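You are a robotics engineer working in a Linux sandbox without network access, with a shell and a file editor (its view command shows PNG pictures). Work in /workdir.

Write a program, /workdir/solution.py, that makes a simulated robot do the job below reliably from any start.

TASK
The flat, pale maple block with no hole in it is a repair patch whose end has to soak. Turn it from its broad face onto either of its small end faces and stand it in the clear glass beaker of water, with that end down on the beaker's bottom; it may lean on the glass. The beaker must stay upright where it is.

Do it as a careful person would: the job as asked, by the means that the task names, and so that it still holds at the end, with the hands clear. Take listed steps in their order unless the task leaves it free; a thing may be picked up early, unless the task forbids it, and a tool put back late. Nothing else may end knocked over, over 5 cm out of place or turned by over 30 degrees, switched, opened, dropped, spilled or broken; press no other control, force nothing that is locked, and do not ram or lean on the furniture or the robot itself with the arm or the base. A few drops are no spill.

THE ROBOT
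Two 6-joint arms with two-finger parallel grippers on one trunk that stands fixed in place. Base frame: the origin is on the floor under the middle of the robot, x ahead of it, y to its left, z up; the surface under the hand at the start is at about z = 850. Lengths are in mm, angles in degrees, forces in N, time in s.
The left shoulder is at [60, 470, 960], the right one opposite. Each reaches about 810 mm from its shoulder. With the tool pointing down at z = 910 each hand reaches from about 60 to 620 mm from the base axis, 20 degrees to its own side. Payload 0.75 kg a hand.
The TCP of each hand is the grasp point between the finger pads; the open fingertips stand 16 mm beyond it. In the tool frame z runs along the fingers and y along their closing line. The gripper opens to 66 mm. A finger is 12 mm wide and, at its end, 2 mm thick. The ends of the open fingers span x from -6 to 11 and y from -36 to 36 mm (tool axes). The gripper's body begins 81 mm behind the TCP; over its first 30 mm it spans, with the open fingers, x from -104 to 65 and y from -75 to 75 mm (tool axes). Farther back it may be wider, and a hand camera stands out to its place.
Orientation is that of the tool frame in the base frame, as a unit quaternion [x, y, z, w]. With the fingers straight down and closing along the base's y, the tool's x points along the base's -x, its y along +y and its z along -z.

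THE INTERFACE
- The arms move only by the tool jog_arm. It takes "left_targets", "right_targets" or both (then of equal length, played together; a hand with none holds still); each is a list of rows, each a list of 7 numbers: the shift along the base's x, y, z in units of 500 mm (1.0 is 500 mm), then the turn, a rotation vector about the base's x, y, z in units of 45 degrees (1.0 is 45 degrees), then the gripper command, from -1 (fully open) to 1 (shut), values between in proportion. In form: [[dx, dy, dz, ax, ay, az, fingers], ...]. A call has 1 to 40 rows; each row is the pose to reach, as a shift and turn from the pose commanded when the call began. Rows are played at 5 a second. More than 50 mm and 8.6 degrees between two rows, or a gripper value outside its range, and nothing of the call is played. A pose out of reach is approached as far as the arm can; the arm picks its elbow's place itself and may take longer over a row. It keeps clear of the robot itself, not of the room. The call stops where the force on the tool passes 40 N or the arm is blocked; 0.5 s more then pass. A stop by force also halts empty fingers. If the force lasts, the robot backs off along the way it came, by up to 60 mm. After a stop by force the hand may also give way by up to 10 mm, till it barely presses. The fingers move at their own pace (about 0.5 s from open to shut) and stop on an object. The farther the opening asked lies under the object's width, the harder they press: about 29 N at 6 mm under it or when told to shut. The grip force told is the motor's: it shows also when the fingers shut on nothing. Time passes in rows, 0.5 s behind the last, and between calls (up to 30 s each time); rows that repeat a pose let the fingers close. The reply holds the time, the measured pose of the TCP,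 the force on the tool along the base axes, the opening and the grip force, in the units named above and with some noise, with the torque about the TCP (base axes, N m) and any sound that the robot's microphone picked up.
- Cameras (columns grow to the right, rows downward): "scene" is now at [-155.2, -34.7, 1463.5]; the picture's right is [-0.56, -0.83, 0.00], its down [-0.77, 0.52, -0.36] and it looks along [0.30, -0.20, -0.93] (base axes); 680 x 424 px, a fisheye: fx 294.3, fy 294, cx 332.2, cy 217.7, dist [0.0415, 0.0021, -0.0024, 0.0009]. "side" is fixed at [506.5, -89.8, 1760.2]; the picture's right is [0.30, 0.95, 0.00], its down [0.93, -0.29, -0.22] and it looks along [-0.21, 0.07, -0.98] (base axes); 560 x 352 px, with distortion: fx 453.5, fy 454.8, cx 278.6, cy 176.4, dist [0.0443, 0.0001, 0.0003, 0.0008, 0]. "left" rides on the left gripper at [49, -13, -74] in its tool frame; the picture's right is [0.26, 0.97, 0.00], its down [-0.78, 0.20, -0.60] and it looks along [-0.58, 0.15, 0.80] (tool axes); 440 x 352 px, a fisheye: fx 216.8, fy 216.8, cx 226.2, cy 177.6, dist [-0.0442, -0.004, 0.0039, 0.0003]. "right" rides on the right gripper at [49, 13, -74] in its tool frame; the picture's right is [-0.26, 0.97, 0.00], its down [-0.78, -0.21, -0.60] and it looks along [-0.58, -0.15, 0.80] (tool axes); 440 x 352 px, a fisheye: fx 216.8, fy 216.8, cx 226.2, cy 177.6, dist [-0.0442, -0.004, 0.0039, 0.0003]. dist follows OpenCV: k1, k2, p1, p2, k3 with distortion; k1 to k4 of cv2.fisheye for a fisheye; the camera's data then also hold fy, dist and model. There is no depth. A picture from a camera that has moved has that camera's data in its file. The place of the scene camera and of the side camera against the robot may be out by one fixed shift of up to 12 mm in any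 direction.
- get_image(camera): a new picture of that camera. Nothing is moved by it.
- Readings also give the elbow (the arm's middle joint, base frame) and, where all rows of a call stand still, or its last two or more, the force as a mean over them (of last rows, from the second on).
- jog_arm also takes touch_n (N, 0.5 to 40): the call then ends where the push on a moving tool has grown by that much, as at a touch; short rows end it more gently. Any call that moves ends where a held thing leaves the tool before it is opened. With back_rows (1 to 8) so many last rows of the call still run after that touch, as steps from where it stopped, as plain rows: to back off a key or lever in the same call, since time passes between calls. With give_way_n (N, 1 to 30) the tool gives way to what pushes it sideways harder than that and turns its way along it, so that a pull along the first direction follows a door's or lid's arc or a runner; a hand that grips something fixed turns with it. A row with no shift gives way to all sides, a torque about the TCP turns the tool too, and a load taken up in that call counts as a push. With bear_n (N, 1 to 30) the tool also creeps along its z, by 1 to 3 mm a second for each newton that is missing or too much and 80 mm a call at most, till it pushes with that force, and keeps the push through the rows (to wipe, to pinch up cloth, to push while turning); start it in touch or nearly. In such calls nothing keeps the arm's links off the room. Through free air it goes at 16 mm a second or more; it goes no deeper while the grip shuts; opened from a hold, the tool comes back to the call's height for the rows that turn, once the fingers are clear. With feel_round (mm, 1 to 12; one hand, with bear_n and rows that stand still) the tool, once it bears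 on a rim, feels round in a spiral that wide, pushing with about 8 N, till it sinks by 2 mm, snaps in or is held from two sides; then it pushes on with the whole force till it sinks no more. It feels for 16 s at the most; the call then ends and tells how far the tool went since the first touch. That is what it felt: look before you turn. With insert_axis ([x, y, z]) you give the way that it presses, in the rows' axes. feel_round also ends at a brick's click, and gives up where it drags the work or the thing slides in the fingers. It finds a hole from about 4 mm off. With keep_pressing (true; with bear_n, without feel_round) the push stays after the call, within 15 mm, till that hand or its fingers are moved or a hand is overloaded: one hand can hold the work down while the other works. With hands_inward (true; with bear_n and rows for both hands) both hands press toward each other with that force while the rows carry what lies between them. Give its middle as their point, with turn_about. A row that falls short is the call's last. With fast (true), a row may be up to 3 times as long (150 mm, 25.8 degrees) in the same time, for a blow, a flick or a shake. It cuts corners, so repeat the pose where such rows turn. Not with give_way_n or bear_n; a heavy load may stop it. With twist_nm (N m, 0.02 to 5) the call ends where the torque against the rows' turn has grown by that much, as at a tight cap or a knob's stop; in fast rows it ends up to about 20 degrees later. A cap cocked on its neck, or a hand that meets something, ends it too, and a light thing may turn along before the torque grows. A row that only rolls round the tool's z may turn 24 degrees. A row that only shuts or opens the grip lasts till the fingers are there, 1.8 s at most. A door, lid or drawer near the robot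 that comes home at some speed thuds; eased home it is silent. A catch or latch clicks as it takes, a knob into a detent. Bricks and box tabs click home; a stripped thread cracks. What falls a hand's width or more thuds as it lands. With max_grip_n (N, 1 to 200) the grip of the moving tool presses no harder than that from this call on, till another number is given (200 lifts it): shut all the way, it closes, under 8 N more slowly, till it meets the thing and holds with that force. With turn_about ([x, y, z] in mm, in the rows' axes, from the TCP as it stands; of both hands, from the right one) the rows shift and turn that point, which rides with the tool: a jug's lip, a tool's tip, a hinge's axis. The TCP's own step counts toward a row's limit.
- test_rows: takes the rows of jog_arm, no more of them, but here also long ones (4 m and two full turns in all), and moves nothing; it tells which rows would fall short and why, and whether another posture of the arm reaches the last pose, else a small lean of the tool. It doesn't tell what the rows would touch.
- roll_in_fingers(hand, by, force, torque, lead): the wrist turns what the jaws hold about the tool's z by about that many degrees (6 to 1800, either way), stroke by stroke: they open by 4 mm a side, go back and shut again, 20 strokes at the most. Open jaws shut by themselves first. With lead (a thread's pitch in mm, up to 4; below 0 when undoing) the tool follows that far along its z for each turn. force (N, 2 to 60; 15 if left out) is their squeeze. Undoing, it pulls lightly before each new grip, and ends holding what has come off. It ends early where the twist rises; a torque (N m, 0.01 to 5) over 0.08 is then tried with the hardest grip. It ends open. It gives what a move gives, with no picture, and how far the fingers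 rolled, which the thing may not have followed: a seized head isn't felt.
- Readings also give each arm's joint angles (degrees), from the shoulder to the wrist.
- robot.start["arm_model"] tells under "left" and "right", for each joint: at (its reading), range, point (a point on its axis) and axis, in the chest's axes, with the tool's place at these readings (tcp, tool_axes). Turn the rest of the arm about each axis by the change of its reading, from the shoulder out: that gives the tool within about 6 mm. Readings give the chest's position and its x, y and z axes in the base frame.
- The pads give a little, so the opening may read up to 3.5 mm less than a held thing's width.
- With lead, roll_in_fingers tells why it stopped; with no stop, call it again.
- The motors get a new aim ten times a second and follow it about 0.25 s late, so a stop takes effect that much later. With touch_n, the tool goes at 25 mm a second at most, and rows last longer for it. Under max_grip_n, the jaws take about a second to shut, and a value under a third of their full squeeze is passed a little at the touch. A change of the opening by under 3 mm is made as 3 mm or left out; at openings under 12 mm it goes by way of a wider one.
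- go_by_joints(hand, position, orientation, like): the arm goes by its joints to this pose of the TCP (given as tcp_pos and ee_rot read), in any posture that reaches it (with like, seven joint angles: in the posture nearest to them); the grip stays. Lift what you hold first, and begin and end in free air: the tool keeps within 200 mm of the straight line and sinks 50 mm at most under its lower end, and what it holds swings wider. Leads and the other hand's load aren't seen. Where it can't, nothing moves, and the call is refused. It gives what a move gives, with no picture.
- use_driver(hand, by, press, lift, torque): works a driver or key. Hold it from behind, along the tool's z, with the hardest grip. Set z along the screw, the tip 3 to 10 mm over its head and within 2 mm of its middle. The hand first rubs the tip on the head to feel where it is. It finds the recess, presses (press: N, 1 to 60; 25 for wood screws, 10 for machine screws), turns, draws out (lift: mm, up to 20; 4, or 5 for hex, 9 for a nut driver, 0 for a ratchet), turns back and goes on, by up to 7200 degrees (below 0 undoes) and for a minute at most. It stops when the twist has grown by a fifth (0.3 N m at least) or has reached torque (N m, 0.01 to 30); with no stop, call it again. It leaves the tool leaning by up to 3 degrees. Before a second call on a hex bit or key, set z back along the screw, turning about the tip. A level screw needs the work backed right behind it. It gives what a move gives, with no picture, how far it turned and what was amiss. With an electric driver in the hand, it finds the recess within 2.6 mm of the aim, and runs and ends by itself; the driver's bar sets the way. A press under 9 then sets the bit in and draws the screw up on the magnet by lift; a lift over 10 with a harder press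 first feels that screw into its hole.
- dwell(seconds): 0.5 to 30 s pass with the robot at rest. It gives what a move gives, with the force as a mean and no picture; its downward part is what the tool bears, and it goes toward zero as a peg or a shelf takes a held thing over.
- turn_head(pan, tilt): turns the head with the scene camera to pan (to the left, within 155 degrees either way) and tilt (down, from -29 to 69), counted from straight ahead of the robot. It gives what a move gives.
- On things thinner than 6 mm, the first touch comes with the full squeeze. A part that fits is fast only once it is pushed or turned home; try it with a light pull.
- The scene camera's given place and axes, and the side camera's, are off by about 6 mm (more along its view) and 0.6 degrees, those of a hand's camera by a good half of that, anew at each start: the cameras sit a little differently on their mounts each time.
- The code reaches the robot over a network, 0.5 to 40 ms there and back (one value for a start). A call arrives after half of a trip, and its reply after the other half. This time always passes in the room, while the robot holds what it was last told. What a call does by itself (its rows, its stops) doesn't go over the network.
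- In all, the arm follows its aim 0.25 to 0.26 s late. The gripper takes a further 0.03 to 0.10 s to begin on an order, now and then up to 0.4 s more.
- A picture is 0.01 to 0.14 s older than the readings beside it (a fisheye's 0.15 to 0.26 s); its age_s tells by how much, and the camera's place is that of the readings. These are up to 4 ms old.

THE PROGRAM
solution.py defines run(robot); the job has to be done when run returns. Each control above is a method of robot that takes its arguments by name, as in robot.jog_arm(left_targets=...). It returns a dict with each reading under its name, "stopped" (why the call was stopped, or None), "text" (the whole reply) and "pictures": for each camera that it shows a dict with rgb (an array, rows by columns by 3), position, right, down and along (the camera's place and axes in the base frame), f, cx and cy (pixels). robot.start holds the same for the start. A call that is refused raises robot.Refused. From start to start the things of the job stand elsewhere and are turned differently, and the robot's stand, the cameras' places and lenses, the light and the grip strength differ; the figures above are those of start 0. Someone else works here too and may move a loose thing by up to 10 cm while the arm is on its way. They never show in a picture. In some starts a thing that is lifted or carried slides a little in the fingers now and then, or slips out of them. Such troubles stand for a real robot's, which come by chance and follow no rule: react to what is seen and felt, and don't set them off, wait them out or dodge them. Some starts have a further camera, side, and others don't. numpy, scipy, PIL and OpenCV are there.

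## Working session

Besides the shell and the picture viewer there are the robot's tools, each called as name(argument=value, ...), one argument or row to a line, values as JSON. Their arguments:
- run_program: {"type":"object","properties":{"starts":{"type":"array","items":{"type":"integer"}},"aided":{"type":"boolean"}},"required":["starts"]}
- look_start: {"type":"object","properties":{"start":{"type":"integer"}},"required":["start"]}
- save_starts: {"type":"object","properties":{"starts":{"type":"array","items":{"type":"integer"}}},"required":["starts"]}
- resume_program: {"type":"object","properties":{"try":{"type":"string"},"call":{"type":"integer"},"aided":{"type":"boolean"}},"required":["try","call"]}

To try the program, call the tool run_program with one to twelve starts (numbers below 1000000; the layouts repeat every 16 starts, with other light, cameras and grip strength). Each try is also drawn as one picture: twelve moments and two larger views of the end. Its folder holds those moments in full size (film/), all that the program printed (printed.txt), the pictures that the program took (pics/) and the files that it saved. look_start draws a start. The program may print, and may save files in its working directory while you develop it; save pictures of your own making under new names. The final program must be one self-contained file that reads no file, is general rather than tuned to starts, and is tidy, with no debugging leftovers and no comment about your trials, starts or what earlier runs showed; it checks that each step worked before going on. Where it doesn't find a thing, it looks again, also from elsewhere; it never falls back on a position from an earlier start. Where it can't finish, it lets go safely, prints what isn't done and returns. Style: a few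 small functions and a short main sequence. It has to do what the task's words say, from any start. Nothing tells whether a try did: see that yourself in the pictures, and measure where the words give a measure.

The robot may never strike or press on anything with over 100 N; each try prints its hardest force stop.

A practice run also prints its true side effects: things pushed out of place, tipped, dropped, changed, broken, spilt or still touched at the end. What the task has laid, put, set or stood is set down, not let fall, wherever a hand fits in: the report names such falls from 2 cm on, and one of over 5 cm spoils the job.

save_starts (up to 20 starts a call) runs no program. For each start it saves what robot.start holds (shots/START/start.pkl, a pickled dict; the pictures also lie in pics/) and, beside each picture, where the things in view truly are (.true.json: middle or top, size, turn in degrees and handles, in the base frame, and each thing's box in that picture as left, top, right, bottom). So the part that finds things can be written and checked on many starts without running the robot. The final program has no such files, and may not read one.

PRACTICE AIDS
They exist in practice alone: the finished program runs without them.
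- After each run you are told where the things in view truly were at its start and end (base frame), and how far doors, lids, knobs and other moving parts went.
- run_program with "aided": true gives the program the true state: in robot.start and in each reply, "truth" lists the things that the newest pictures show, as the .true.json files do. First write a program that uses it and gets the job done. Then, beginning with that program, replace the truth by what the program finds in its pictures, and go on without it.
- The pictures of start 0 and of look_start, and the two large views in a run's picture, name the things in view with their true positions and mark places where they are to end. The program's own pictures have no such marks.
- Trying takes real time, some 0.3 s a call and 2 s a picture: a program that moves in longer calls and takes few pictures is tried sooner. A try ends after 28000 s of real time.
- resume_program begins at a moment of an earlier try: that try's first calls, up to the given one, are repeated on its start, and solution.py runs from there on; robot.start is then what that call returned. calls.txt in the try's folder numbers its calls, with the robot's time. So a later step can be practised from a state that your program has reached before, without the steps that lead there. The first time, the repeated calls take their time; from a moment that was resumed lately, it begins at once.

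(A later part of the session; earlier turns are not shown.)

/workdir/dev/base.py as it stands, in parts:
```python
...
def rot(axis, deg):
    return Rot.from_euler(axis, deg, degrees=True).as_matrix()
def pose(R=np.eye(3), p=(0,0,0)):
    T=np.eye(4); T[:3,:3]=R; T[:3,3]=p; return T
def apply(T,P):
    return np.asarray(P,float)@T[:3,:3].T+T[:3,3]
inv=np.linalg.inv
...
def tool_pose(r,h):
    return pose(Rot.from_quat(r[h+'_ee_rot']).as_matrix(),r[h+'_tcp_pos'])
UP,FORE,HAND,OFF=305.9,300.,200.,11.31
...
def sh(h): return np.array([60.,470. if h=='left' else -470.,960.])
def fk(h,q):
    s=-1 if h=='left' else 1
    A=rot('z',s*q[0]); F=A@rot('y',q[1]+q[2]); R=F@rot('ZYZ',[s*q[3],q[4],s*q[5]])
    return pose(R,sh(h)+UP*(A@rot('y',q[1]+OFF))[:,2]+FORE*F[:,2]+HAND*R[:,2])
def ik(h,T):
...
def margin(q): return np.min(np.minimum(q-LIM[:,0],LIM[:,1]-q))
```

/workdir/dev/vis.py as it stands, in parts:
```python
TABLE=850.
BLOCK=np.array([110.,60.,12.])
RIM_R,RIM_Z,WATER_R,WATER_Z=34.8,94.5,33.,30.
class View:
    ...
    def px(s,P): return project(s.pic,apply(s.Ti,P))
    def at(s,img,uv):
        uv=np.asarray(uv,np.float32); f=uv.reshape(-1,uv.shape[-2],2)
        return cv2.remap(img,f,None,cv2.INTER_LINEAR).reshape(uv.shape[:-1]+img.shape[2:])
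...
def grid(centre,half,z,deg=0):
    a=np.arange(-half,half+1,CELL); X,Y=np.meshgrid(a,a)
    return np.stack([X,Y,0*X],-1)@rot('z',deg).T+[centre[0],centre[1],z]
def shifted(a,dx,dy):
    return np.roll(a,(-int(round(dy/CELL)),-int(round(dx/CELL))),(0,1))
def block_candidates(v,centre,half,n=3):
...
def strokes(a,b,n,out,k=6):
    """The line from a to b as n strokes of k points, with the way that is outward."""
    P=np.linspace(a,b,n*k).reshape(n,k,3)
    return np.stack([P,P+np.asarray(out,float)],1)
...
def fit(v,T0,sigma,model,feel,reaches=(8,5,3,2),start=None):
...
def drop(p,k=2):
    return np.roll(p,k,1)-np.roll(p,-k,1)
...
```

```bash
cd /workdir/dev && cat >> vis.py <<'E'
def finger_model(width):
    out=[]
    for s in(1,-1):
        A,B=np.array([[8.1,s*(width/2+.5),17.3],[-1.9,s*(width/2+.5),17.3]])
        back,outer,A2=np.array([-.35,.09*s,-1]),np.array([.21,.42*s,-1]),A+[0,1.6*s,0]
        out+=[strokes(.8*A+.2*B,.2*A+.8*B,2,[0,0,1]),strokes(B+2*back,B+26*back,4,[-1,0,0]),strokes(A2+2*outer,A2+20*outer,4,[1,0,0])]
    return np.concatenate(out)
def fit_fingers(v,T,width):
    sig=np.array([3,3,3,.25,.25,.25])
    return max((fit(v,T,sig,finger_model(width),feel_finger,(12,6,3,2),np.array([a,b,0,0,0,0.])) for a in(-3,3) for b in(-4,4)),key=lambda f:f[1].sum())
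def face_model():
    L,W,H=BLOCK/2
    return np.concatenate([strokes([s*L,3-W,H],[s*L,W-3,H],4,[s,0,0],8) for s in(-1,1)]+[strokes([3-L,s*W,H],[L-3,s*W,H],6,[0,s,0],8) for s in(-1,1)])
FACE=face_model()
def feel_lying(v,at):
    p=v.at(v.pale,at).mean(1)
    seen=v.at(v.wood,at).mean(1)
    e=drop(p)-.25*drop(p,6)
    return np.tanh(e/.03)*np.roll(seen,4,1)*(.5+.5*np.roll(seen,-4,1))+e
E
cat > dbg.py <<'E'
def draw(v,T,model,w=None,box=None,sc=3,im=None):
    if im is None: im=cv2.resize(v.pic['rgb'][...,::-1],None,fx=sc,fy=sc,interpolation=cv2.INTER_CUBIC)
    uv=v.px(apply(T,model[:,0]))
    for i,s in enumerate(uv):
        g=1 if w is None else float(w[i])
        for u in s[::2]: cv2.circle(im,tuple(int(a*16) for a in (u+.5)*sc-.5),16,(255*g,0,255*(1-g)),-1,cv2.LINE_AA,4)
    return im
def around(im,u,half,sc=3):
    return cv2.getRectSubPix(im,(2*half*sc,2*half*sc),tuple(float(a) for a in np.asarray(u)*sc))
def tile(ims,cols):
    h=max(i.shape[0] for i in ims);w=max(i.shape[1] for i in ims)
    M=np.zeros((-(-len(ims)//cols)*h,cols*w,3),np.uint8)
    for k,i in enumerate(ims): M[k//cols*h:k//cols*h+i.shape[0],k%cols*w:k%cols*w+i.shape[1]]=i
    return M
def six(T): return np.r_[T[:3,3],Rot.from_matrix(T[:3,:3]).as_euler('xyz',degrees=True)]
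E
cat > t4.py <<'E'
for f in('base','vis','dbg'):exec(open(f+'.py').read())
import pickle,json,time
np.set_printoptions(precision=1,suppress=True,linewidth=170)
pics=[pickle.load(open(f'../shots/{s}/start.pkl','rb'))['pictures']['right'] for s in range(16)]
pics+=[r['pictures']['right'] for tag,cam,r,rr in pickle.load(open('../runs/002_start4/log.pkl','rb')) if cam=='right']
ims=[]
for p in pics:
    v=View(p);t0=time.time();c=block_candidates(v,(430,-40),300)[0]
    T,w,x=fit(v,pose(rot('z',c[2]),c[1]),np.array([10,10,15,3,3,4.]),FACE,feel_lying,(6,4,3,2))
    print(round(c[0],2),six(T),w.mean().round(2),round(time.time()-t0,2))
    ims.append(around(draw(v,T,FACE,w),v.px(T[:3,3]),55))
cv2.imwrite('../v/a.png',tile(ims,5))
E
python3 t4.py
```

```text
0.98 [ 374.1 -119.8  854.4   -0.6    0.2  149.9] 0.96 0.2
0.92 [371.  -95.5 855.9   5.1  -3.9  84.1] 0.83 0.17
1.0 [317.  -83.4 849.2  -0.2  -1.8 177.4] 0.96 0.16
0.87 [ 413.1 -130.5  851.8    1.8    1.1  139.8] 0.92 0.14
0.9 [431.2 -69.4 848.9  -0.1   1.   24. ] 0.9 0.16
1.0 [ 385.8 -132.2  851.3    0.2   -0.2  121. ] 0.93 0.19
0.78 [560.1 -92.9 852.   -0.6  -3.5  21.5] 0.79 0.17
0.7 [ 515.8 -188.2  852.6   -2.6    1.7   46.3] 0.81 0.17
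0.9 [ 395.2 -130.7  850.5   -1.7   -0.8   30.5] 0.91 0.19
0.79 [ 432.8 -132.4  865.5    0.2    0.4   76.5] 0.83 0.17
0.87 [ 382.6 -114.6  854.8   -1.2    0.7   79.8] 0.83 0.16
1.0 [ 281.5 -211.   854.6    0.7   -0.5  125.2] 0.99 0.15
0.96 [347.2 -84.9 856.3   2.8  -3.1 174. ] 0.94 0.16
0.81 [ 364.3 -199.3  862.    -2.5   -0.8   22.2] 0.89 0.2
0.93 [ 376.9 -193.6  859.8    0.2    1.7  165.2] 0.86 0.15
1.0 [ 274.9 -133.5  856.3   -1.6    2.6   73.3] 0.98 0.15
0.85 [433.9 -68.3 852.1  -0.4   1.5  23.7] 0.83 0.17
0.71 [436.2 -65.6 851.9  -0.6   1.6  23.8] 0.77 0.18
0.76 [ 420.7 -129.   854.4   -0.7    1.7   29.3] 0.73 0.2
0.6 [ 421.2 -128.4  854.7   -0.7    1.8   29.3] 0.68 0.17
```

View /workdir/v/a.png

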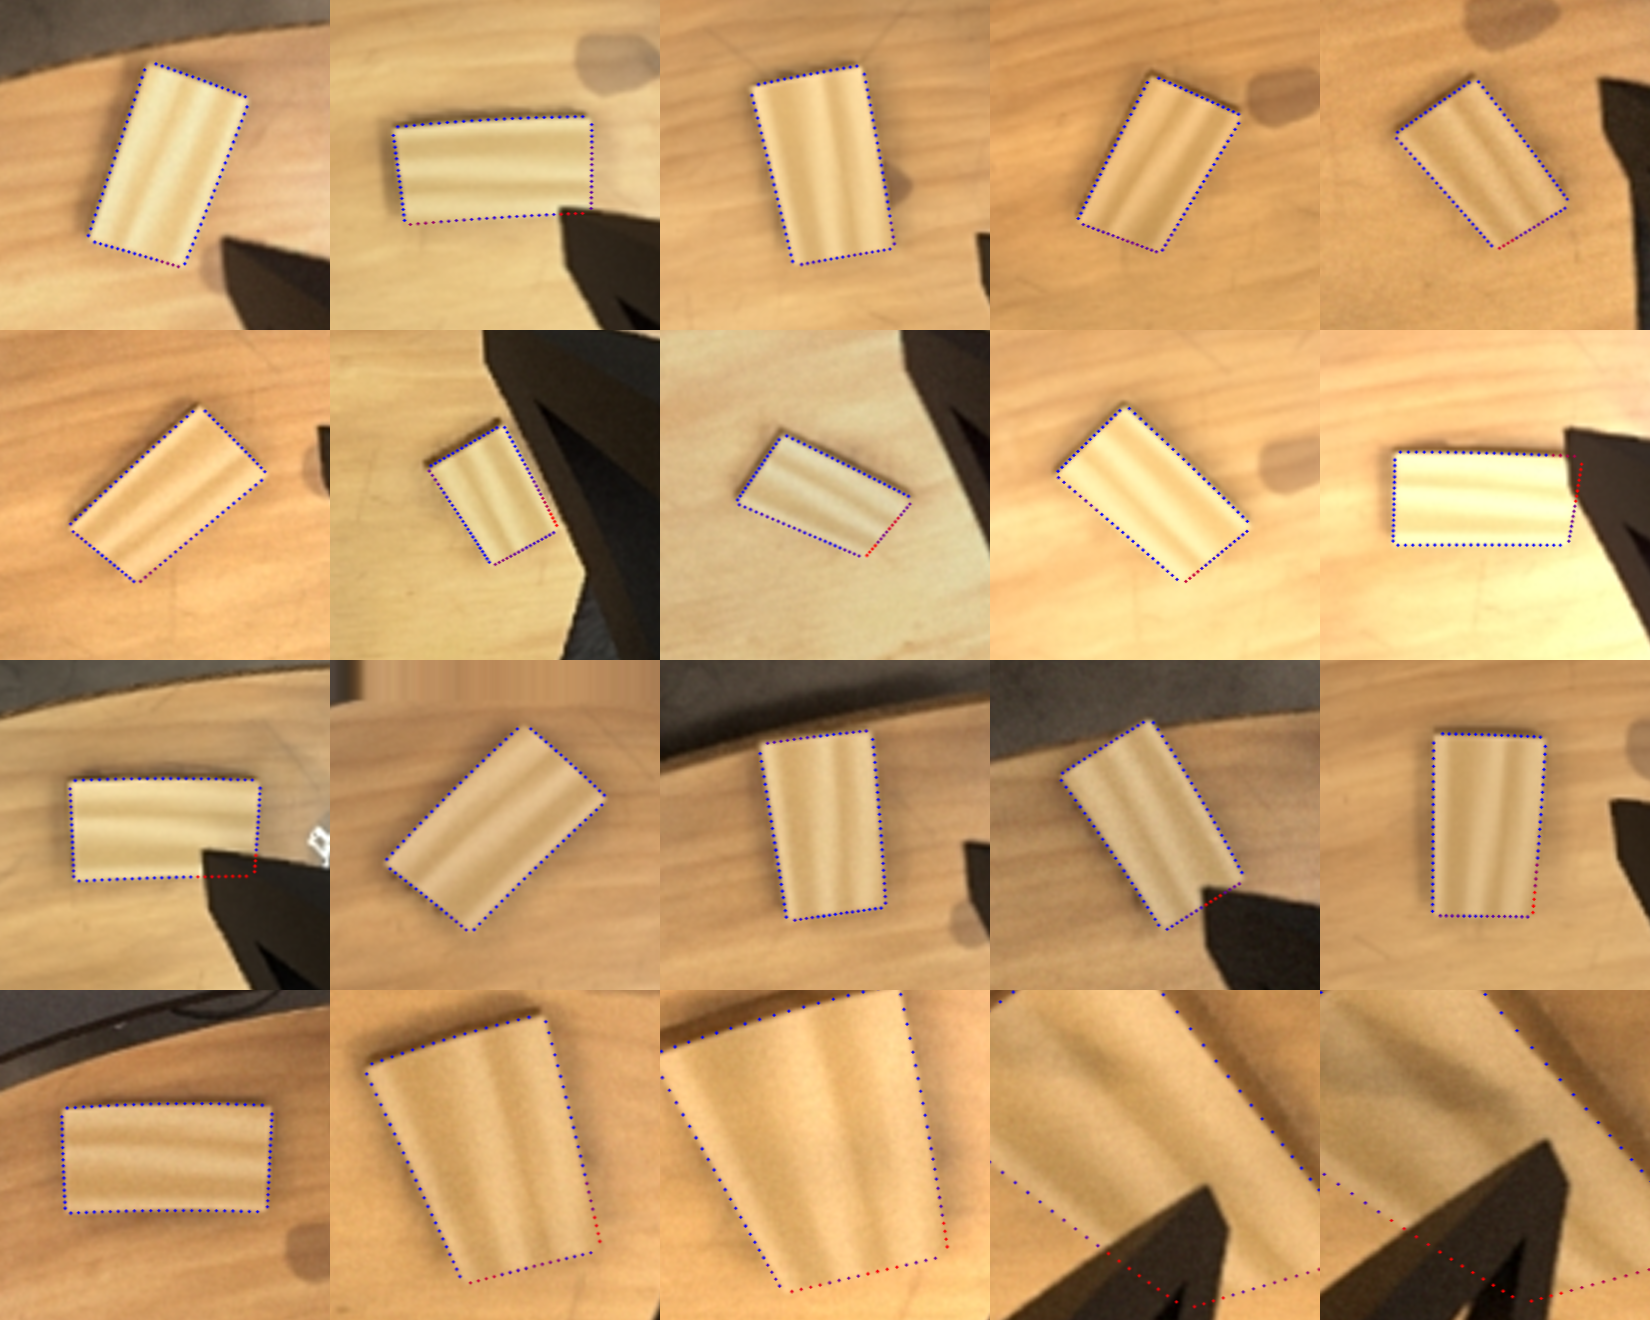

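```bash
cd /workdir/dev && cat > motion.py <<'E'
import pickle
np.set_printoptions(precision=1,suppress=True,linewidth=170)
def gap(A,B):
    return np.linalg.norm(A[:3,3]-B[:3,3]), np.degrees(Rot.from_matrix(A[:3,:3]@B[:3,:3].T).magnitude())
def six(T): return np.r_[T[:3,3],Rot.from_matrix(T[:3,:3]).as_euler('xyz',degrees=True)]
def up(T,dz): return pose(p=[0,0,dz])@T
def between(A,B,t):
    return pose((Rot.from_matrix(B[:3,:3]@A[:3,:3].T)**t).as_matrix()@A[:3,:3],A[:3,3]+t*(B[:3,3]-A[:3,3]))
class Arm:
    def __init__(s,robot,h):
        s.robot,s.h,s.r,s.grip=robot,h,robot.start,-1.
        s.log=[]; s.moves=[]; s.wind=np.zeros(6); s.mount=None
    @property
    def T(s): return tool_pose(s.r,s.h)
    @property
    def width(s): return s.r[s.h+'_width']
    def near(s,T,q):
        return min(ik(s.h,T),key=lambda a:np.abs(a-q).sum(),default=None)
    @property
    def q(s):
        q=np.delete(s.r[s.h+'_joint angles'],2); a=s.near(s.T,q)
        return a if a is not None and np.abs(a-q).max()<.6 else q
    def band(s,q):
        T=fk(s.h,q); reach=np.linalg.norm((T[:3,3]-HAND*T[:3,2]-sh(s.h))[:2])
        return np.array([.15,.45+.0016*reach,.45,.12,.25,.15])
    def note(s,tag):
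        r=s.r;h=s.h
        print(f"{tag:8s} t={r['clock']} p={r[h+'_tcp_pos']} q={s.q.round()} F={r[h+'_force']} w={r[h+'_width']} g={r[h+'_grasp_force']} stop={r['stopped']}")
    def jog(s,qs,q0,**kw):
        C=fk(s.h,q0)
        rows=[]
        for q in qs:
            P=fk(s.h,q)
            rows.append([*((P[:3,3]-C[:3,3])/500).tolist(),*(Rot.from_matrix(P[:3,:3]@C[:3,:3].T).as_rotvec(degrees=True)/45).tolist(),s.grip])
        s.r=s.robot.jog_arm(**{s.h+'_targets':rows},**kw)
    def follow(s,curve,n,**kw):
        q0=s.q
        t=np.arange(1,n+1)/n; path=[q0]+[curve(a) for a in (1-np.cos(np.pi*t))/2]
        way=np.zeros(6); cmds=[]; anchor=q0
        for q in path[1:]:
            far=np.abs(q-anchor)>.06
            way=np.where(far,np.sign(q-anchor),way); anchor=np.where(far,q,anchor); cmds.append([q,way])
        for c,nx in zip(cmds[-2::-1],cmds[::-1]): c[1]=np.where(c[1]==0,nx[1],c[1])
        rows=[q0+.8*cmds[0][1]*s.band(q0)]+[q+w*s.band(q) for q,w in cmds]
        rows+=[rows[-1]]*2+[path[-1]]
        s.jog(rows,q0+s.wind,**kw)
        s.moves.append((q0,path[-1],s.q,s.wind,way,s.r[s.h+'_force'],s.r[s.h+'_ft_torque']))
        moved=(s.q-q0)*way>0.1
        s.wind=np.where(moved,0,np.clip(path[-1]-s.q,-s.band(q0),s.band(q0)))
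    def line(s,G,step=25,**kw):
        T=s.T; d,a=gap(G,T); last=[s.q]
        def curve(t):
            last.append(s.near(between(T,G,t),last[-1])); return last[-1]
        s.follow(curve,int(max(d/step,a/4))+3,**kw)
    def swing(s,q1):
        q0=s.q; P=[fk(s.h,q0+(q1-q0)*t) for t in np.linspace(0,1,21)]
        d,a=20*np.max([gap(a,b) for a,b in zip(P,P[1:])],0)
        n=int(max(d/24,a/4))+3
        if n>36:
            s.swing((q0+q1)/2); s.swing(q1)
        else: s.follow(lambda t:q0+(q1-q0)*t,n)
    def err(s,G):
        T=s.T
        return np.r_[T[:3,3]-G[:3,3],Rot.from_matrix(T[:3,:3]@G[:3,:3].T).as_rotvec(degrees=True)]
    def fingers(s,g,**kw):
        s.grip=g; s.r=s.robot.jog_arm(**{s.h+'_targets':[[0,0,0,0,0,0,g]]*5},**kw)
    def look(s,cam=None,tag=''):
        cam=cam or s.h
        r=s.robot.get_image(camera=cam)
        s.log.append((tag,cam,r,s.r,s.mount))
        v=View(r['pictures'][cam])
        if cam==s.h and s.mount is not None:
            v.T=s.T@s.mount; v.Ti=inv(v.T)
        return v
    def save(s): pickle.dump((s.log,s.moves),open('log.pkl','wb'))
E
cat > e5.py <<'E'
LEAN=22
TIP=np.array([-1.9,0,17.3])
GRASP=pose(rot('y',180-LEAN),np.array([-41,0,1.])-rot('y',180-LEAN)@TIP)
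def azimuth(d): return np.degrees(np.arctan2(d[1],d[0]))
def ease(q): return min(margin(q),abs(q[4])-8,q[2]-20)
def run(robot):
    R=Arm(robot,'right');L=Arm(robot,'left')
    try: go(robot,R,L)
    finally: R.save()
def go(robot,R,L):
    L.line(pose(L.T[:3,:3],[280,430,1150]))
    robot.turn_head(pan=0,tilt=50)
    v=R.look('scene','scene'); c=block_candidates(v,(430,-40),300)[0]
    rad=azimuth(c[1]-sh('right')); psi=rad+(c[2]-rad+90)%180-90
    B=pose(rot('z',psi),c[1])
    R.swing(ik('right',up(B@GRASP,110))[0])
    v=R.look(tag='hi'); T,w,x=fit_fingers(v,R.T,R.width); R.mount=inv(T)@v.T; print('fingers',x,w.mean())
    v.T=R.T@R.mount; v.Ti=inv(v.T)
    def find(v,B):
        c=block_candidates(v,B[:3,3],130)[0]; a=azimuth(B[:3,0])
        return fit(v,pose(rot('z',a+(c[2]-a+90)%180-90),c[1]),np.array([10,10,15,3,3,4.]),FACE,feel_lying,(8,5,3,2))
    B,w,x=find(v,B); print('hi',six(B),w.mean())
    hs=[60,25,14,14,0,0]
    while hs:
        hgt=hs.pop(0)
        G=B@up(GRASP,hgt); R.line(G); e=R.err(G)
        v=R.look(tag=f'h{hgt}')
        B1,w,x=fit(v,B,np.array([4,4,4,1.5,1.5,2]),FACE,feel_lying,(8,5,3,2))
        if w.mean()<.4:
            R.line(up(R.T,100-hgt)); B,w,x=find(R.look(tag='hi'),B); print('moved',six(B),w.mean()); hs=[60,25,14,14,0,0]; continue
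        B=B1; print(hgt,e,'B',six(B),round(w.mean(),2),'off',six(inv(B)@R.T@inv(up(GRASP,hgt))),R.r['right_force'])
    R.fingers(1); R.note('shut')
    v=R.look(tag='shut'); B,w,x=fit(v,B,np.array([4,4,4,1.5,1.5,2]),FACE,feel_lying); H=inv(R.T)@B; print('held',six(GRASP@H),w.mean())
    for dz in(30,170):
        R.line(up(R.T,dz)); R.note('lift')
        v=R.look(tag=f'lift{dz}'); B,w,x=fit(v,R.T@H,np.array([2,2,2,2,4,2]),FACE,feel_lying); H=inv(R.T)@B; print('held',six(GRASP@H),w.mean())
    k=np.array([t for t in R.look('scene','scene2') and R.log[-1][2]['truth'] if 'beaker' in t['name']][0]['centre'])
    rad=azimuth(k-sh('right'))
    def ins(phi,z): return pose(rot('z',phi)@rot('y',90)@rot('x',180),[k[0],k[1],z+55])@inv(H)
    def worth(phi):
        qs=[ik('right',ins(phi,z)) for z in(985,852)]
        return min(ease(q[0]) if q else -99 for q in qs)-.1*abs(phi-rad)
    phi=max(rad+np.arange(-50,51,5),key=worth); print('phi',phi-rad,worth(phi))
    R.swing(ik('right',ins(phi,990))[0]); R.note('over')
    for z in(985,965):
        R.line(ins(phi,z)); print(R.err(ins(phi,z))); R.look(tag=f'over{z}')
    R.look('scene','scene3');R.note('end')
E
cat base.py vis.py motion.py e5.py > ../solution.py
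```

```text
(no output)
```

run_program(
  starts=[4,3],
  aided=true,
)

```text
start 4: the program ran to its end; ended at 46 s after 31 calls; force stops 0; side effects: maple patch is still touched; picture: runs/006_start4/film.png
truly, at the start (base frame, mm): maple repair patch middle [433.0, -62.0, 856.0], turned -157.0 degrees; lab beaker middle [308.0, 73.0, 897.0], turned 177.0 degrees
truly, at the end (base frame, mm): maple repair patch middle [297.0, 80.0, 1014.0], turned -58.0 degrees; lab beaker middle [308.0, 73.0, 897.0], turned 177.0 degrees
fingers [-2.2  1.1  2.7 -0.1  0.   0.1] 0.45272233639374415
hi [432.8 -69.8 853.7  -0.8   1.7  23.7] 0.8158341702377163
60 [-0.7 -0.8 -2.1 -0.2 -0.1 -0.1] B [434.1 -67.2 853.8  -1.4   1.8  23.9] 0.7 off [-3.1 -2.7 -2.4  0.4 -0.  -0.3] [2.1, 3.7, 0.6]
25 [-2.3 -2.  -0.8 -0.1  0.2  0.2] B [434.9 -66.6 853.6  -0.9   1.6  23.7] 0.74 off [-4.2 -1.  -1.  -0.5  0.4  0.4] [-0.2, -0.8, -2.5]
14 [-0.5  0.9  1.2 -0.1 -0.  -0.1] B [435.2 -65.9 854.1  -1.    1.5  23.8] 0.68 off [-0.6  0.3  0.7  0.1  0.1 -0.2] [-3.4, -6.5, -2.5]
14 [ 0.3  1.2  2.1  0.3 -0.2 -0. ] B [436.5 -65.9 854.6  -1.1   1.2  23.7] 0.69 off [-0.4  1.6  1.7  0.2 -0.   0.1] [1.1, 0.1, 0.7]
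0 [ 0.9  2.1 -0.5  0.1 -0.1  0.1] B [436.2 -65.7 854.1  -1.    1.6  23.8] 0.66 off [ 1.9  1.4  0.2 -0.  -0.4 -0.1] [1.9, 1.2, -1.1]
0 [-0.2  0.9  1.6  0.2 -0.1 -0. ] B [435.4 -65.8 854.1  -1.    1.8  23.9] 0.68 off [ 1.   0.6  1.8  0.2 -0.4 -0.1] [2.8, 5.2, 0.2]
shut     t=23.9 p=[391.4, -84.4, 873.5] q=[ 54.  26.  93. -15.  45.  39.] F=[0.0, -2.4, 0.5] w=59.1 g=21.9 stop=None
held [-0.4 -0.2 -1.8 -0.4  0.4 -0.4] 0.6702099915337916
lift     t=26.1 p=[390.6, -84.6, 901.8] q=[ 54.  23.  91. -14.  49.  37.] F=[6.7, 7.6, 1.0] w=59.1 g=22.0 stop=None
held [-0.3 -0.1 -1.5  0.3  0.  -0.1] 0.5986637357413167
lift     t=29.3 p=[392.4, -80.6, 1072.3] q=[ 54.  19.  64. -11.  79.  30.] F=[-4.3, -5.9, -5.6] w=59.1 g=22.9 stop=None
held [-0.7 -0.2 -1.3  0.2  0.1 -0.4] 0.7137144086968962
phi -40.0 35.36347517825561
over     t=42.2 p=[292.5, 65.9, 1098.7] q=[ 81.  20.  77. -66.  54. -98.] F=[-0.4, -2.1, -1.7] w=59.1 g=21.7 stop=None
[ 0.1 -0.1 -4.7 -0.5  0.3 -0. ]
[ 0.  -0.4 -0.3 -0.1 -0.  -0.1]
end      t=46.1 p=[292.2, 65.2, 1068.3] q=[ 82.  22.  82. -72.  54. -89.] F=[0.6, -9.4, -5.7] w=59.1 g=21.4 stop=None

start 3: the program crashed; ended at 33 s after 22 calls; force stops 0; side effects: maple patch is still touched; picture: runs/006_start3/film.png
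truly, at the start (base frame, mm): maple repair patch middle [414.0, -118.0, 856.0], turned -42.0 degrees; lab beaker middle [446.0, 165.0, 897.0], turned -77.0 degrees
truly, at the end (base frame, mm): maple repair patch middle [417.0, -117.0, 885.0], turned -41.0 degrees; lab beaker middle [446.0, 165.0, 897.0], turned -77.0 degrees; cored solder wire middle [827.0, -149.0, 851.0], turned -87.0 degrees; soldering iron middle [885.0, -178.0, 889.0], turned -90.0 degrees; soldering iron cradle middle [885.0, -197.0, 873.0], turned -90.0 degrees
fingers [ 1.5 -2.4 -1.  -0.  -0.   0.1] 0.4690679430584856
hi [ 411.4 -122.1  857.    -0.1   -1.4  140.4] 0.9531583649812274
60 [-1.6  0.3 -1.8 -0.   0.4  0.1] B [ 412.2 -122.7  857.1    0.7   -1.3  140.3] 0.94 off [ 2.8  1.2 -1.7 -0.5 -0.4  0.2] [-4.4, -2.2, -4.5]
25 [-2.8 -1.5 -0.5  0.1  0.1 -0. ] B [ 412.7 -122.4  857.3    0.7   -1.5  140.1] 0.91 off [ 1.5  3.5 -0.7  0.1  0.   0.1] [-7.2, -4.7, -3.1]
14 [ 0.8  0.4 -0.4 -0.  -0.1 -0. ] B [ 413.3 -122.4  857.4    0.7   -1.4  140.1] 0.86 off [ 0.1 -0.6 -0.5 -0.1  0.1 -0. ] [-9.1, -4.9, -3.7]
14 [-0.3  0.1 -0.2 -0.   0.   0.2] B [ 413.1 -122.5  857.3    0.6   -1.4  140.3] 0.86 off [ 0.1  0.1 -0.1  0.1  0.   0. ] [3.2, 1.3, 0.6]
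0 [-0.2 -0.3 -2.1 -0.   0.2 -0. ] B [ 413.5 -122.6  857.6    0.7   -1.5  140.3] 0.86 off [ 0.3  0.5 -2.3  0.1 -0.  -0. ] [-3.1, -1.6, -4.3]
0 [ 1.1  0.4  2.3 -0.1 -0.1  0.1] B [ 413.3 -122.3  857.6    0.8   -1.5  140.4] 0.84 off [-0.8 -0.8  2.3 -0.1  0.1 -0. ] [-3.6, -2.7, -3.5]
shut     t=30.9 p=[453.0, -153.6, 875.1] q=[  30.   41.   66.   22.   82. -115.] F=[-3.2, -1.9, -0.1] w=59.0 g=28.0 stop=None
held [ 1.3  0.1 -2.4  0.  -0.   0. ] 0.8418958785796345
lift     t=33.1 p=[455.5, -153.8, 903.4] q=[  30.   40.   63.   22.   87. -113.] F=[1.9, 1.7, -0.5] w=59.0 g=28.1 stop=None
held [ 1.6 -0.  -2.4  0.2 -0.1  0.1] 0.8860621375292894
Traceback (most recent call last):
  File "solution.py", line 242, in run
    try: go(robot,R,L)
         ~~^^^^^^^^^^^
  File "solution.py", line 269, in go
    R.line(up(R.T,dz)); R.note('lift')
    ~~~~~~^^^^^^^^^^^^
  File "solution.py", line 213, in line
    s.follow(curve,int(max(d/step,a/4))+3,**kw)
    ~~~~~~~~^^^^^^^^^^^^^^^^^^^^^^^^^^^^^^^^^^^
  File "solution.py", line 200, in follow
    far=np.abs(q-anchor)>.06
               ~^~~~~~~
TypeError: unsupported operand type(s) for -: 'NoneType' and 'float'
```

```bash
cd /workdir/dev && python3 - <<'E'
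for f in('base','vis','dbg'):exec(open(f+'.py').read())
import pickle
log,m=pickle.load(open('../runs/006_start4/log.pkl','rb'))
d={t:r['pictures'][c]['rgb'][...,::-1] for t,c,r,rr,mo in log}
big=lambda i,s:cv2.resize(i,None,fx=s,fy=s,interpolation=cv2.INTER_CUBIC)
cv2.imwrite('../v/a.png',tile([big(d['shut'][40:300,80:400],2.5),big(d['over985'][40:300,80:400],2.5),big(d['over965'][40:300,80:400],2.5),big(d['scene3'][100:308,180:436],3.125)],2))
E
```

```text
(no output)
```

View /workdir/v/a.png

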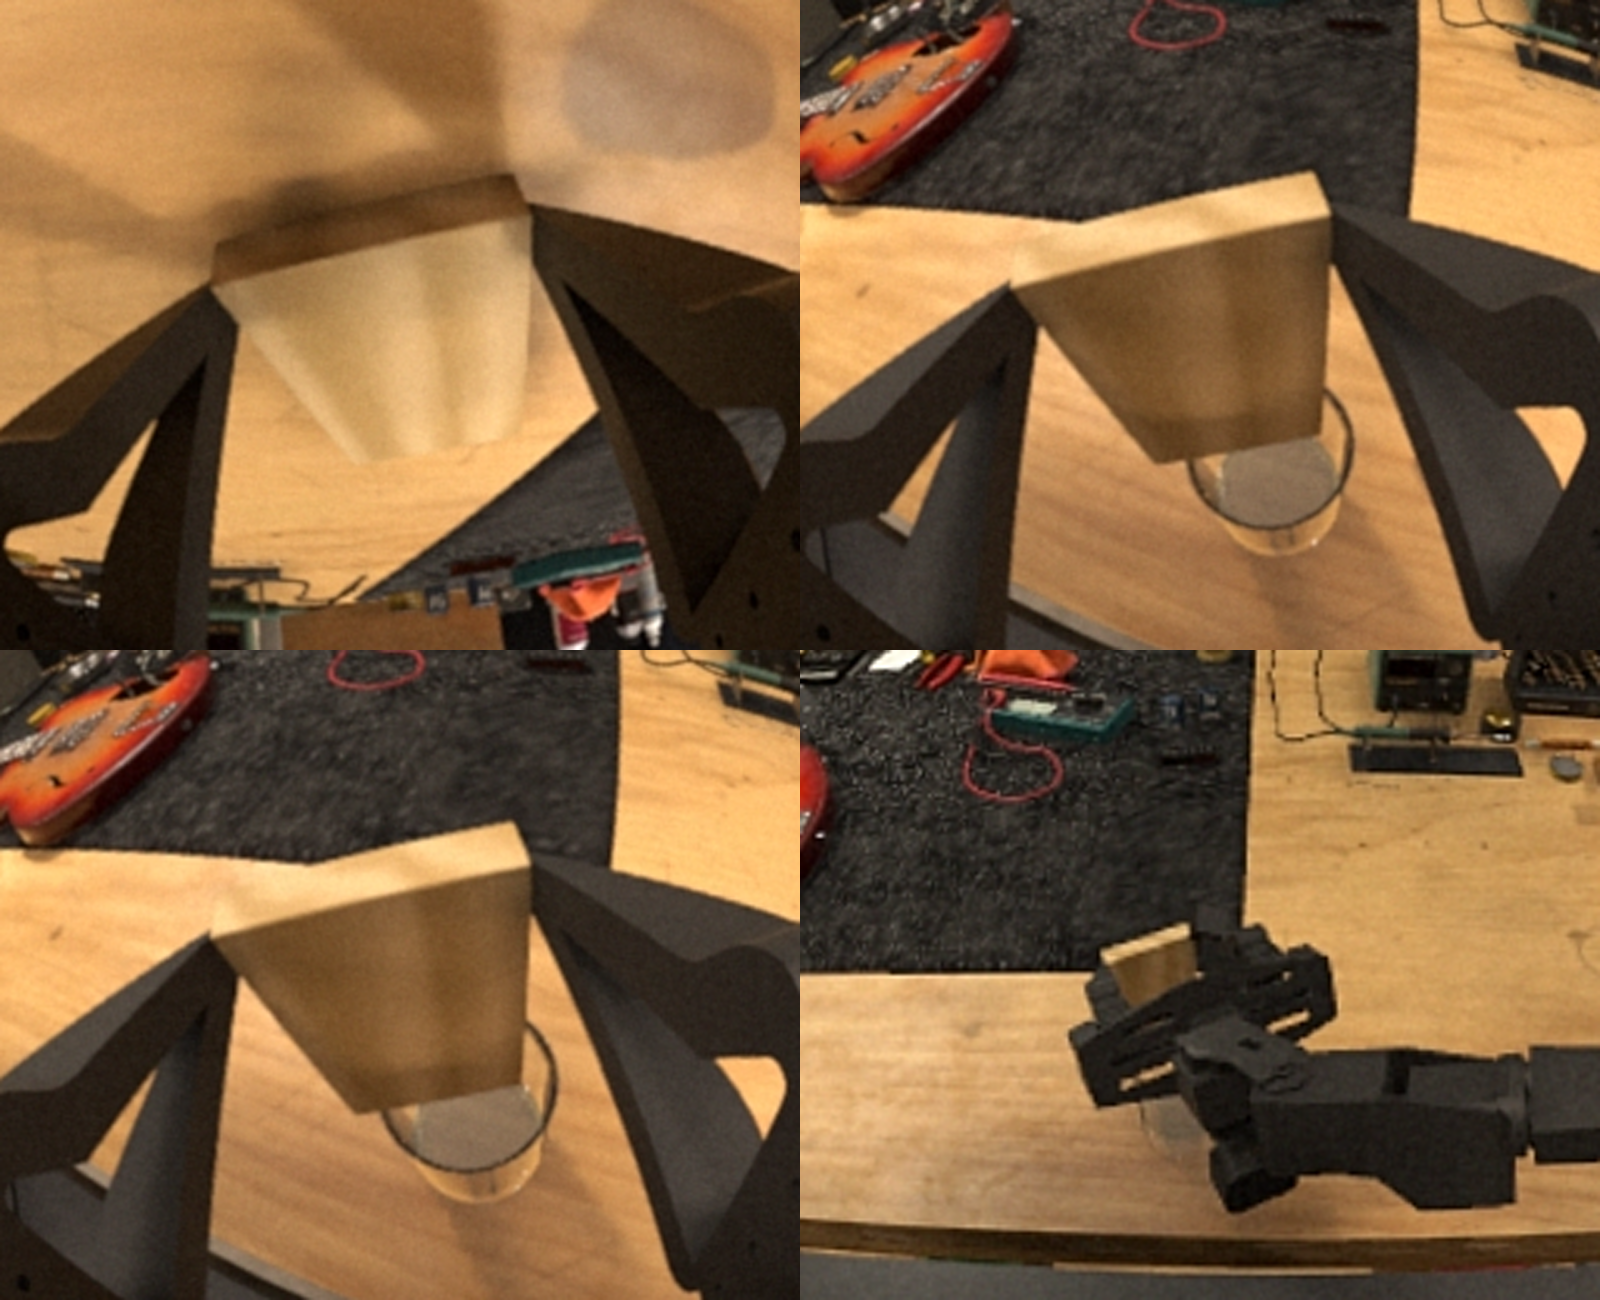

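```bash
cd /workdir/dev && cat >> vis.py <<'E'
def ring(r,z,n,k=5):
    a=((np.arange(n*k)+.5)*2*np.pi/(n*k)).reshape(n,k)
    u=np.stack([np.cos(a),np.sin(a),0*a],-1)
    return np.stack([r*u,(r+1)*u],1)+[0,0,z]
def beaker_model(): return np.concatenate([ring(RIM_R,RIM_Z,24),ring(WATER_R,WATER_Z,16)])
BEAKER=beaker_model()
def rim_line(p,k):
    a,b=np.roll(p,k,-1)-p,np.roll(p,-k,-1)-p
    return np.maximum(np.minimum(a,b),.5*np.minimum(-a,-b))
def feel_beaker(v,at):
    g=v.at(v.log[...,1],at[:24]).mean(1)
    line=(np.roll(g,5,1)+np.roll(g,-5,1))/2-g
    line=np.where(rim_line(g,5)>0,np.minimum(np.abs(line),2*rim_line(g,5)),0)
    water=-drop(v.at(v.log[...,0]-v.log[...,2],at[24:]).mean(1))
    return np.r_[np.tanh(line/.15)+.2*line,.7*np.tanh(water/.08)]
def beaker_candidates(v,centre,half,n=3):
    P=grid(centre,half+40,TABLE)
    warm=v.at(v.log[...,0]-v.log[...,2],v.px(P+[0,0,WATER_Z])); wood=v.at(v.wood,v.px(P+[0,0,WATER_Z]))
    g=v.at(v.log[...,1],v.px(P+[0,0,RIM_Z]))
    water=[];rim=[]
    for a in np.radians(np.arange(0,360,15)):
        u=np.array([np.cos(a),np.sin(a)])
        at=lambda img,r:shifted(img,*(r*u))
        water.append(np.clip((at(warm,WATER_R+5)-at(warm,WATER_R-5))/.15,-1,1))
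        lo,mid,hi=at(g,RIM_R-5),at(g,RIM_R),at(g,RIM_R+5)
        line=np.maximum(np.minimum(lo-mid,hi-mid),.5*np.minimum(mid-lo,mid-hi))
        rim.append(np.clip(line/.1,0,1))
    grow=lambda a:cv2.dilate(a.astype(np.float32),np.ones((3,3)))
    W=np.mean(water,0); Rm=grow(np.mean([grow(r) for r in rim],0))
    lit=cv2.blur((v.at(v.log[...,1],v.px(P+[0,0,WATER_Z]))>v.level-1.35).astype(np.float32),(21,21))
    sc=np.sqrt(np.clip(W,0,1)*Rm*np.clip(W,0,1))*lit; out=[]
    sc[:20]=sc[-20:]=0; sc[:,:20]=sc[:,-20:]=0
    for _ in range(n):
        j,i=np.unravel_index(sc.argmax(),sc.shape)
        out.append((float(sc[j,i]),P[j,i],W[j,i],Rm[j,i])); cv2.circle(sc,(int(i),int(j)),20,-1,-1)
    return out
E
cat > t5.py <<'E'
for f in('base','vis','dbg'):exec(open(f+'.py').read())
import pickle,json,time
np.set_printoptions(precision=0,suppress=True,linewidth=170)
ims=[]
for s in range(16):
    d=pickle.load(open(f'../shots/{s}/start.pkl','rb'))
    th={t['name'][:3]:t for t in json.load(open(f'../shots/{s}/pics/000_scene.true.json'))['things']}
    txt=''
    for cam in('scene','left','right','side'):
        v=View(d['pictures'][cam]);t0=time.time();c=beaker_candidates(v,(430,20),300)
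        txt+=f" | {cam} {c[0][0]:.2f} ({c[0][2]:.2f} {c[0][3]:.2f}) {c[1][0]:.2f} {(c[0][1]-th['lab']['centre'])[:2]}"
        if cam in('scene','left'):
            T,w,x=fit(v,pose(p=c[0][1]),np.array([10,10,12,2,2,.1]),BEAKER,feel_beaker,(4,3,2))
            sc=4
            ims.append(around(draw(v,T,BEAKER,w,sc=sc),v.px(T[:3,3]+[0,0,60]),30 ,sc) if cam=='scene' else around(draw(v,T,BEAKER,w,sc=3),v.px(T[:3,3]+[0,0,60]),40,3))
    print(s,txt)
cv2.imwrite('../v/a.png',tile(ims,8))
E
python3 t5.py
```

```text
0  | scene 0.47 (0.58 0.67) 0.36 [-4.  2.] | left 0.66 (0.80 0.68) 0.32 [  4. -14.] | right 0.30 (0.56 0.29) 0.24 [-178.  -82.] | side 1.00 (1.00 1.00) 0.38 [4. 6.]
1  | scene 0.76 (0.79 0.94) 0.31 [-10.   0.] | left 0.63 (0.73 0.74) 0.27 [24. -6.] | right 0.64 (0.76 0.70) 0.37 [-20.  22.] | side 0.88 (0.89 0.98) 0.37 [-2. 10.]
2  | scene 0.42 (0.59 0.51) 0.19 [-5. 11.] | left 0.48 (0.62 0.61) 0.32 [-15.  -9.] | right 0.32 (0.49 0.44) 0.20 [-135. -173.] | side 0.79 (0.80 0.96) 0.50 [9. 9.]
3  | scene 0.62 (0.80 0.60) 0.27 [-14. -13.] | left 0.83 (0.83 0.99) 0.23 [-4. 15.] | right 0.28 (0.56 0.24) 0.25 [ -62. -277.] | side 0.64 (0.71 0.81) 0.32 [-4. -7.]
4  | scene 0.73 (0.77 0.91) 0.35 [-8.  1.] | left 0.94 (0.94 1.00) 0.18 [ 2. -9.] | right 0.58 (0.59 0.97) 0.23 [-10. -15.] | side 0.55 (0.69 0.87) 0.30 [ 6. 11.]
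5  | scene 0.60 (0.80 0.57) 0.31 [-2.  0.] | left 0.76 (0.85 0.80) 0.27 [-4. 20.] | right 0.25 (0.55 0.21) 0.24 [ -86. -218.] | side 1.00 (1.00 1.00) 0.37 [-6.  2.]
6  | scene 0.78 (0.84 0.88) 0.41 [ 5. 12.] | left 0.75 (0.88 0.72) 0.21 [-21.   8.] | right 0.75 (0.86 0.77) 0.20 [29. -6.] | side 0.74 (0.79 0.86) 0.24 [7. 8.]
7  | scene 0.80 (0.84 0.91) 0.29 [-4.  2.] | left 0.69 (0.71 0.93) 0.23 [-4.  8.] | right 0.70 (0.71 0.99) 0.25 [ -8. -28.] | side 0.65 (0.68 0.92) 0.31 [-12.   8.]
8  | scene 0.78 (0.81 0.93) 0.30 [ 5. -9.] | left 0.73 (0.80 0.83) 0.24 [-17. -19.] | right 0.30 (0.52 0.40) 0.25 [241. -69.] | side 0.77 (0.77 0.98) 0.38 [-9. -3.]
9  | scene 0.73 (0.84 0.76) 0.57 [1. 2.] | left 0.83 (0.83 0.99) 0.28 [-5.  2.] | right 0.38 (0.64 0.40) 0.20 [-5.  8.] | side 0.99 (0.99 1.00) 0.38 [ 1. -2.]
10  | scene 0.69 (0.86 0.64) 0.60 [-20.  -1.] | left 0.26 (0.42 0.44) 0.25 [132. 283.] | right 0.30 (0.58 0.47) 0.28 [ -6. -13.] | side 0.99 (1.00 0.99) 0.37 [-8.  1.]
11  | scene 0.65 (0.77 0.72) 0.25 [-7.  3.] | left 0.77 (0.87 0.77) 0.14 [-11.  41.] | right 0.62 (0.75 0.69) 0.41 [-17. -13.] | side 0.74 (0.77 0.91) 0.34 [-7.  7.]
12  | scene 0.52 (0.74 0.48) 0.38 [-19.   5.] | left 0.75 (0.87 0.75) 0.35 [15. 17.] | right 0.32 (0.57 0.33) 0.25 [-175. -209.] | side 0.96 (0.96 1.00) 0.41 [-7. -3.]
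13  | scene 0.84 (0.88 0.92) 0.47 [-9. 11.] | left 0.64 (0.85 0.57) 0.21 [25.  1.] | right 0.78 (0.82 0.90) 0.29 [  1. -11.] | side 0.86 (0.88 0.96) 0.25 [-5.  3.]
14  | scene 0.80 (0.84 0.92) 0.21 [2. 0.] | left 0.75 (0.94 0.63) 0.16 [-36.   4.] | right 0.62 (0.79 0.61) 0.28 [10.  0.] | side 0.81 (0.86 0.88) 0.23 [-8. -6.]
15  | scene 0.75 (0.82 0.83) 0.24 [ -4. -22.] | left 0.66 (0.68 0.94) 0.27 [  8. -16.] | right 0.76 (0.88 0.75) 0.34 [  6. -42.] | side 0.39 (0.50 0.62) 0.28 [10. -4.]
```

View /workdir/v/a.png

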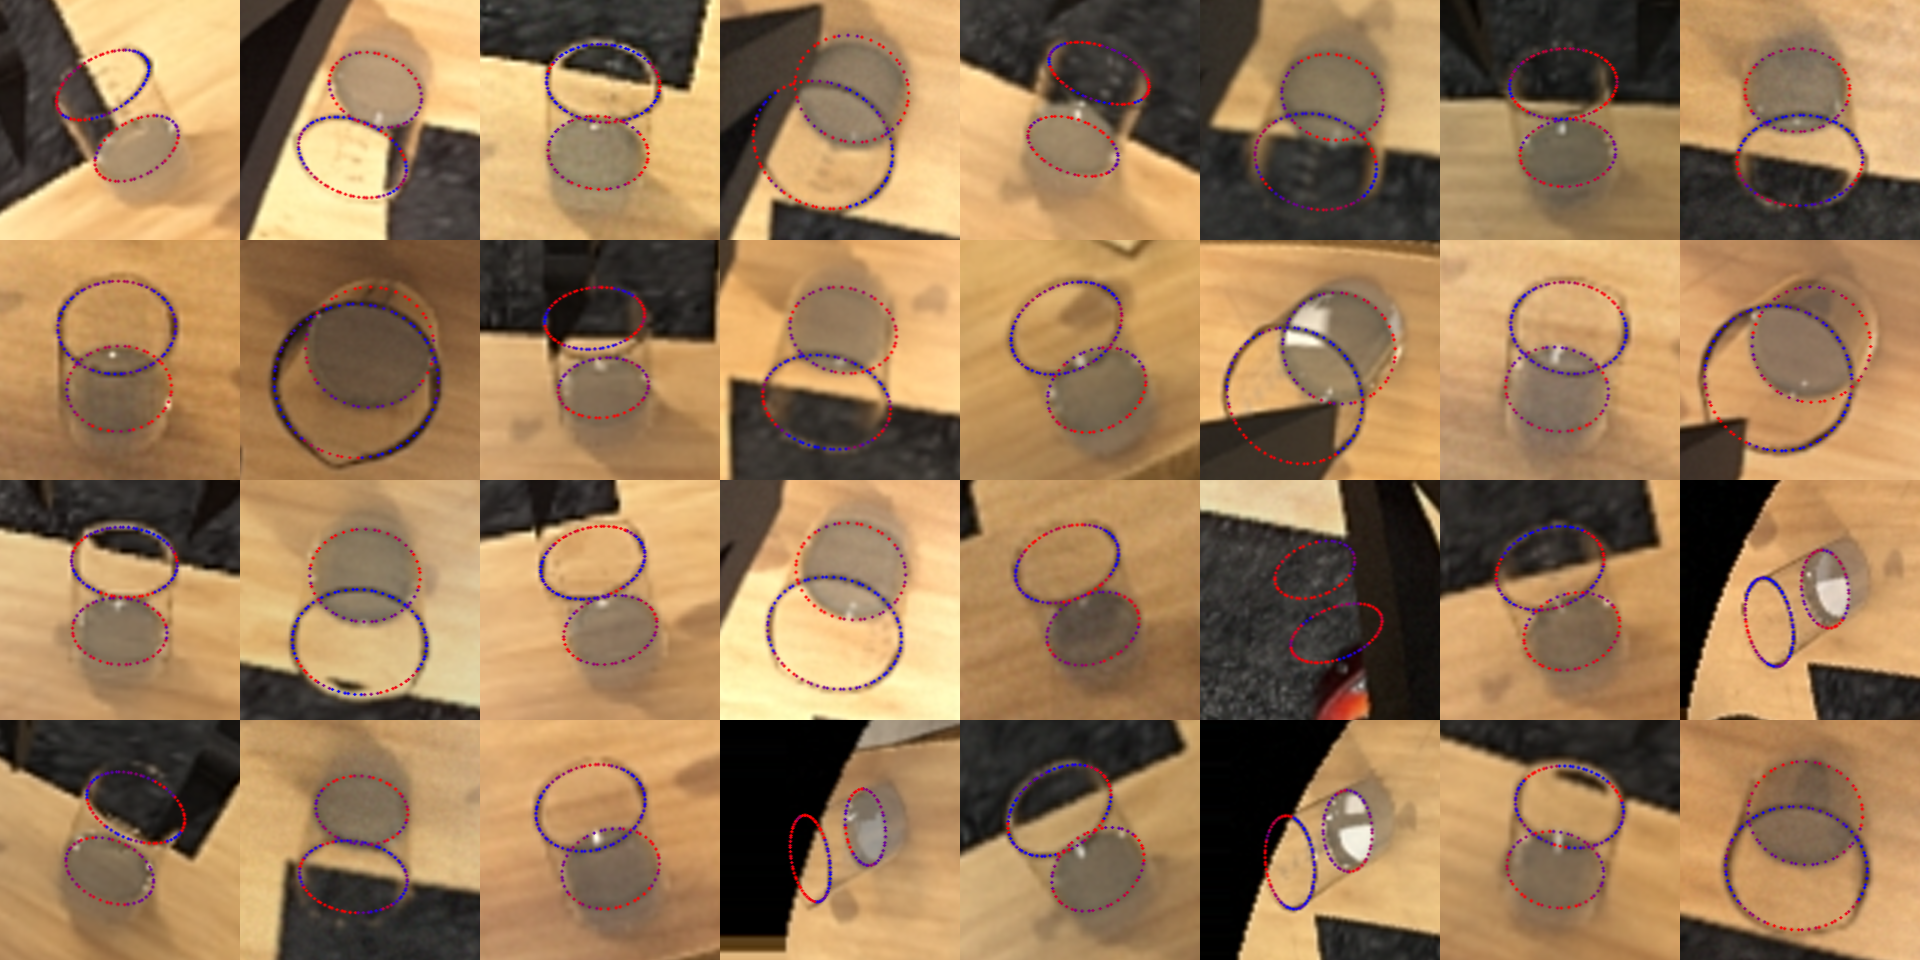

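```bash
cd /workdir/dev && cat > t6.py <<'E'
for f in('base','vis','dbg'):exec(open(f+'.py').read())
import pickle,json,time
np.set_printoptions(precision=1,suppress=True,linewidth=170)
V=[]
for s in range(16):
    d=pickle.load(open(f'../shots/{s}/start.pkl','rb'))
    th={t['name'][:3]:t for t in json.load(open(f'../shots/{s}/pics/000_scene.true.json'))['things']}
    for cam in('scene','left','right','side'):
        v=View(d['pictures'][cam]);c=beaker_candidates(v,th['lab']['centre'],60)
        if c[0][0]>.68: V.append((s,cam,v,c[0][1]))
print(len(V))
for r2 in(30,31,32):
  for z2 in(29,31,33,35):
    WATER_R,WATER_Z=r2,z2;BEAKER=beaker_model();tot={}
    for s,cam,v,p in V:
        t=.5 if cam in('scene','side') else 2
        T,w,x=fit(v,pose(p=p),np.array([10,10,12,t,t,.1]),BEAKER,feel_beaker,(3,2))
        tot.setdefault(cam,[]).append([w[:24].mean(),w[24:].mean(),x[2]])
    print(r2,z2,{k:np.round(np.mean(a,0),2).tolist() for k,a in tot.items()})
E
python3 t6.py
```

```text
36
30 29 {'side': [0.79, 0.29, -17.34], 'scene': [0.67, 0.37, -5.21], 'left': [0.68, 0.36, -8.03], 'right': [0.64, 0.37, -7.4]}
30 31 {'side': [0.79, 0.3, -17.23], 'scene': [0.66, 0.34, -4.82], 'left': [0.67, 0.36, -7.72], 'right': [0.62, 0.36, -5.57]}
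30 33 {'side': [0.78, 0.3, -17.03], 'scene': [0.66, 0.3, -4.82], 'left': [0.66, 0.35, -7.33], 'right': [0.61, 0.34, -4.28]}
30 35 {'side': [0.78, 0.3, -16.99], 'scene': [0.66, 0.25, -5.1], 'left': [0.65, 0.34, -6.66], 'right': [0.6, 0.29, -3.37]}
31 29 {'side': [0.79, 0.32, -18.24], 'scene': [0.67, 0.37, -5.79], 'left': [0.67, 0.38, -8.96], 'right': [0.64, 0.36, -8.23]}
31 31 {'side': [0.79, 0.33, -18.06], 'scene': [0.66, 0.32, -5.61], 'left': [0.67, 0.37, -8.13], 'right': [0.62, 0.33, -6.48]}
31 33 {'side': [0.79, 0.32, -17.91], 'scene': [0.66, 0.28, -5.69], 'left': [0.65, 0.35, -7.31], 'right': [0.61, 0.3, -5.33]}
31 35 {'side': [0.78, 0.32, -17.76], 'scene': [0.66, 0.23, -5.9], 'left': [0.65, 0.3, -6.75], 'right': [0.61, 0.24, -4.72]}
32 29 {'side': [0.79, 0.34, -18.74], 'scene': [0.67, 0.35, -6.39], 'left': [0.67, 0.36, -9.03], 'right': [0.63, 0.33, -7.82]}
32 31 {'side': [0.79, 0.33, -18.76], 'scene': [0.66, 0.3, -6.36], 'left': [0.67, 0.34, -8.04], 'right': [0.61, 0.3, -6.86]}
32 33 {'side': [0.79, 0.33, -18.81], 'scene': [0.66, 0.26, -6.63], 'left': [0.65, 0.32, -7.13], 'right': [0.61, 0.25, -5.36]}
32 35 {'side': [0.79, 0.32, -19.17], 'scene': [0.67, 0.21, -6.88], 'left': [0.64, 0.28, -7.02], 'right': [0.61, 0.21, -4.61]}
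```

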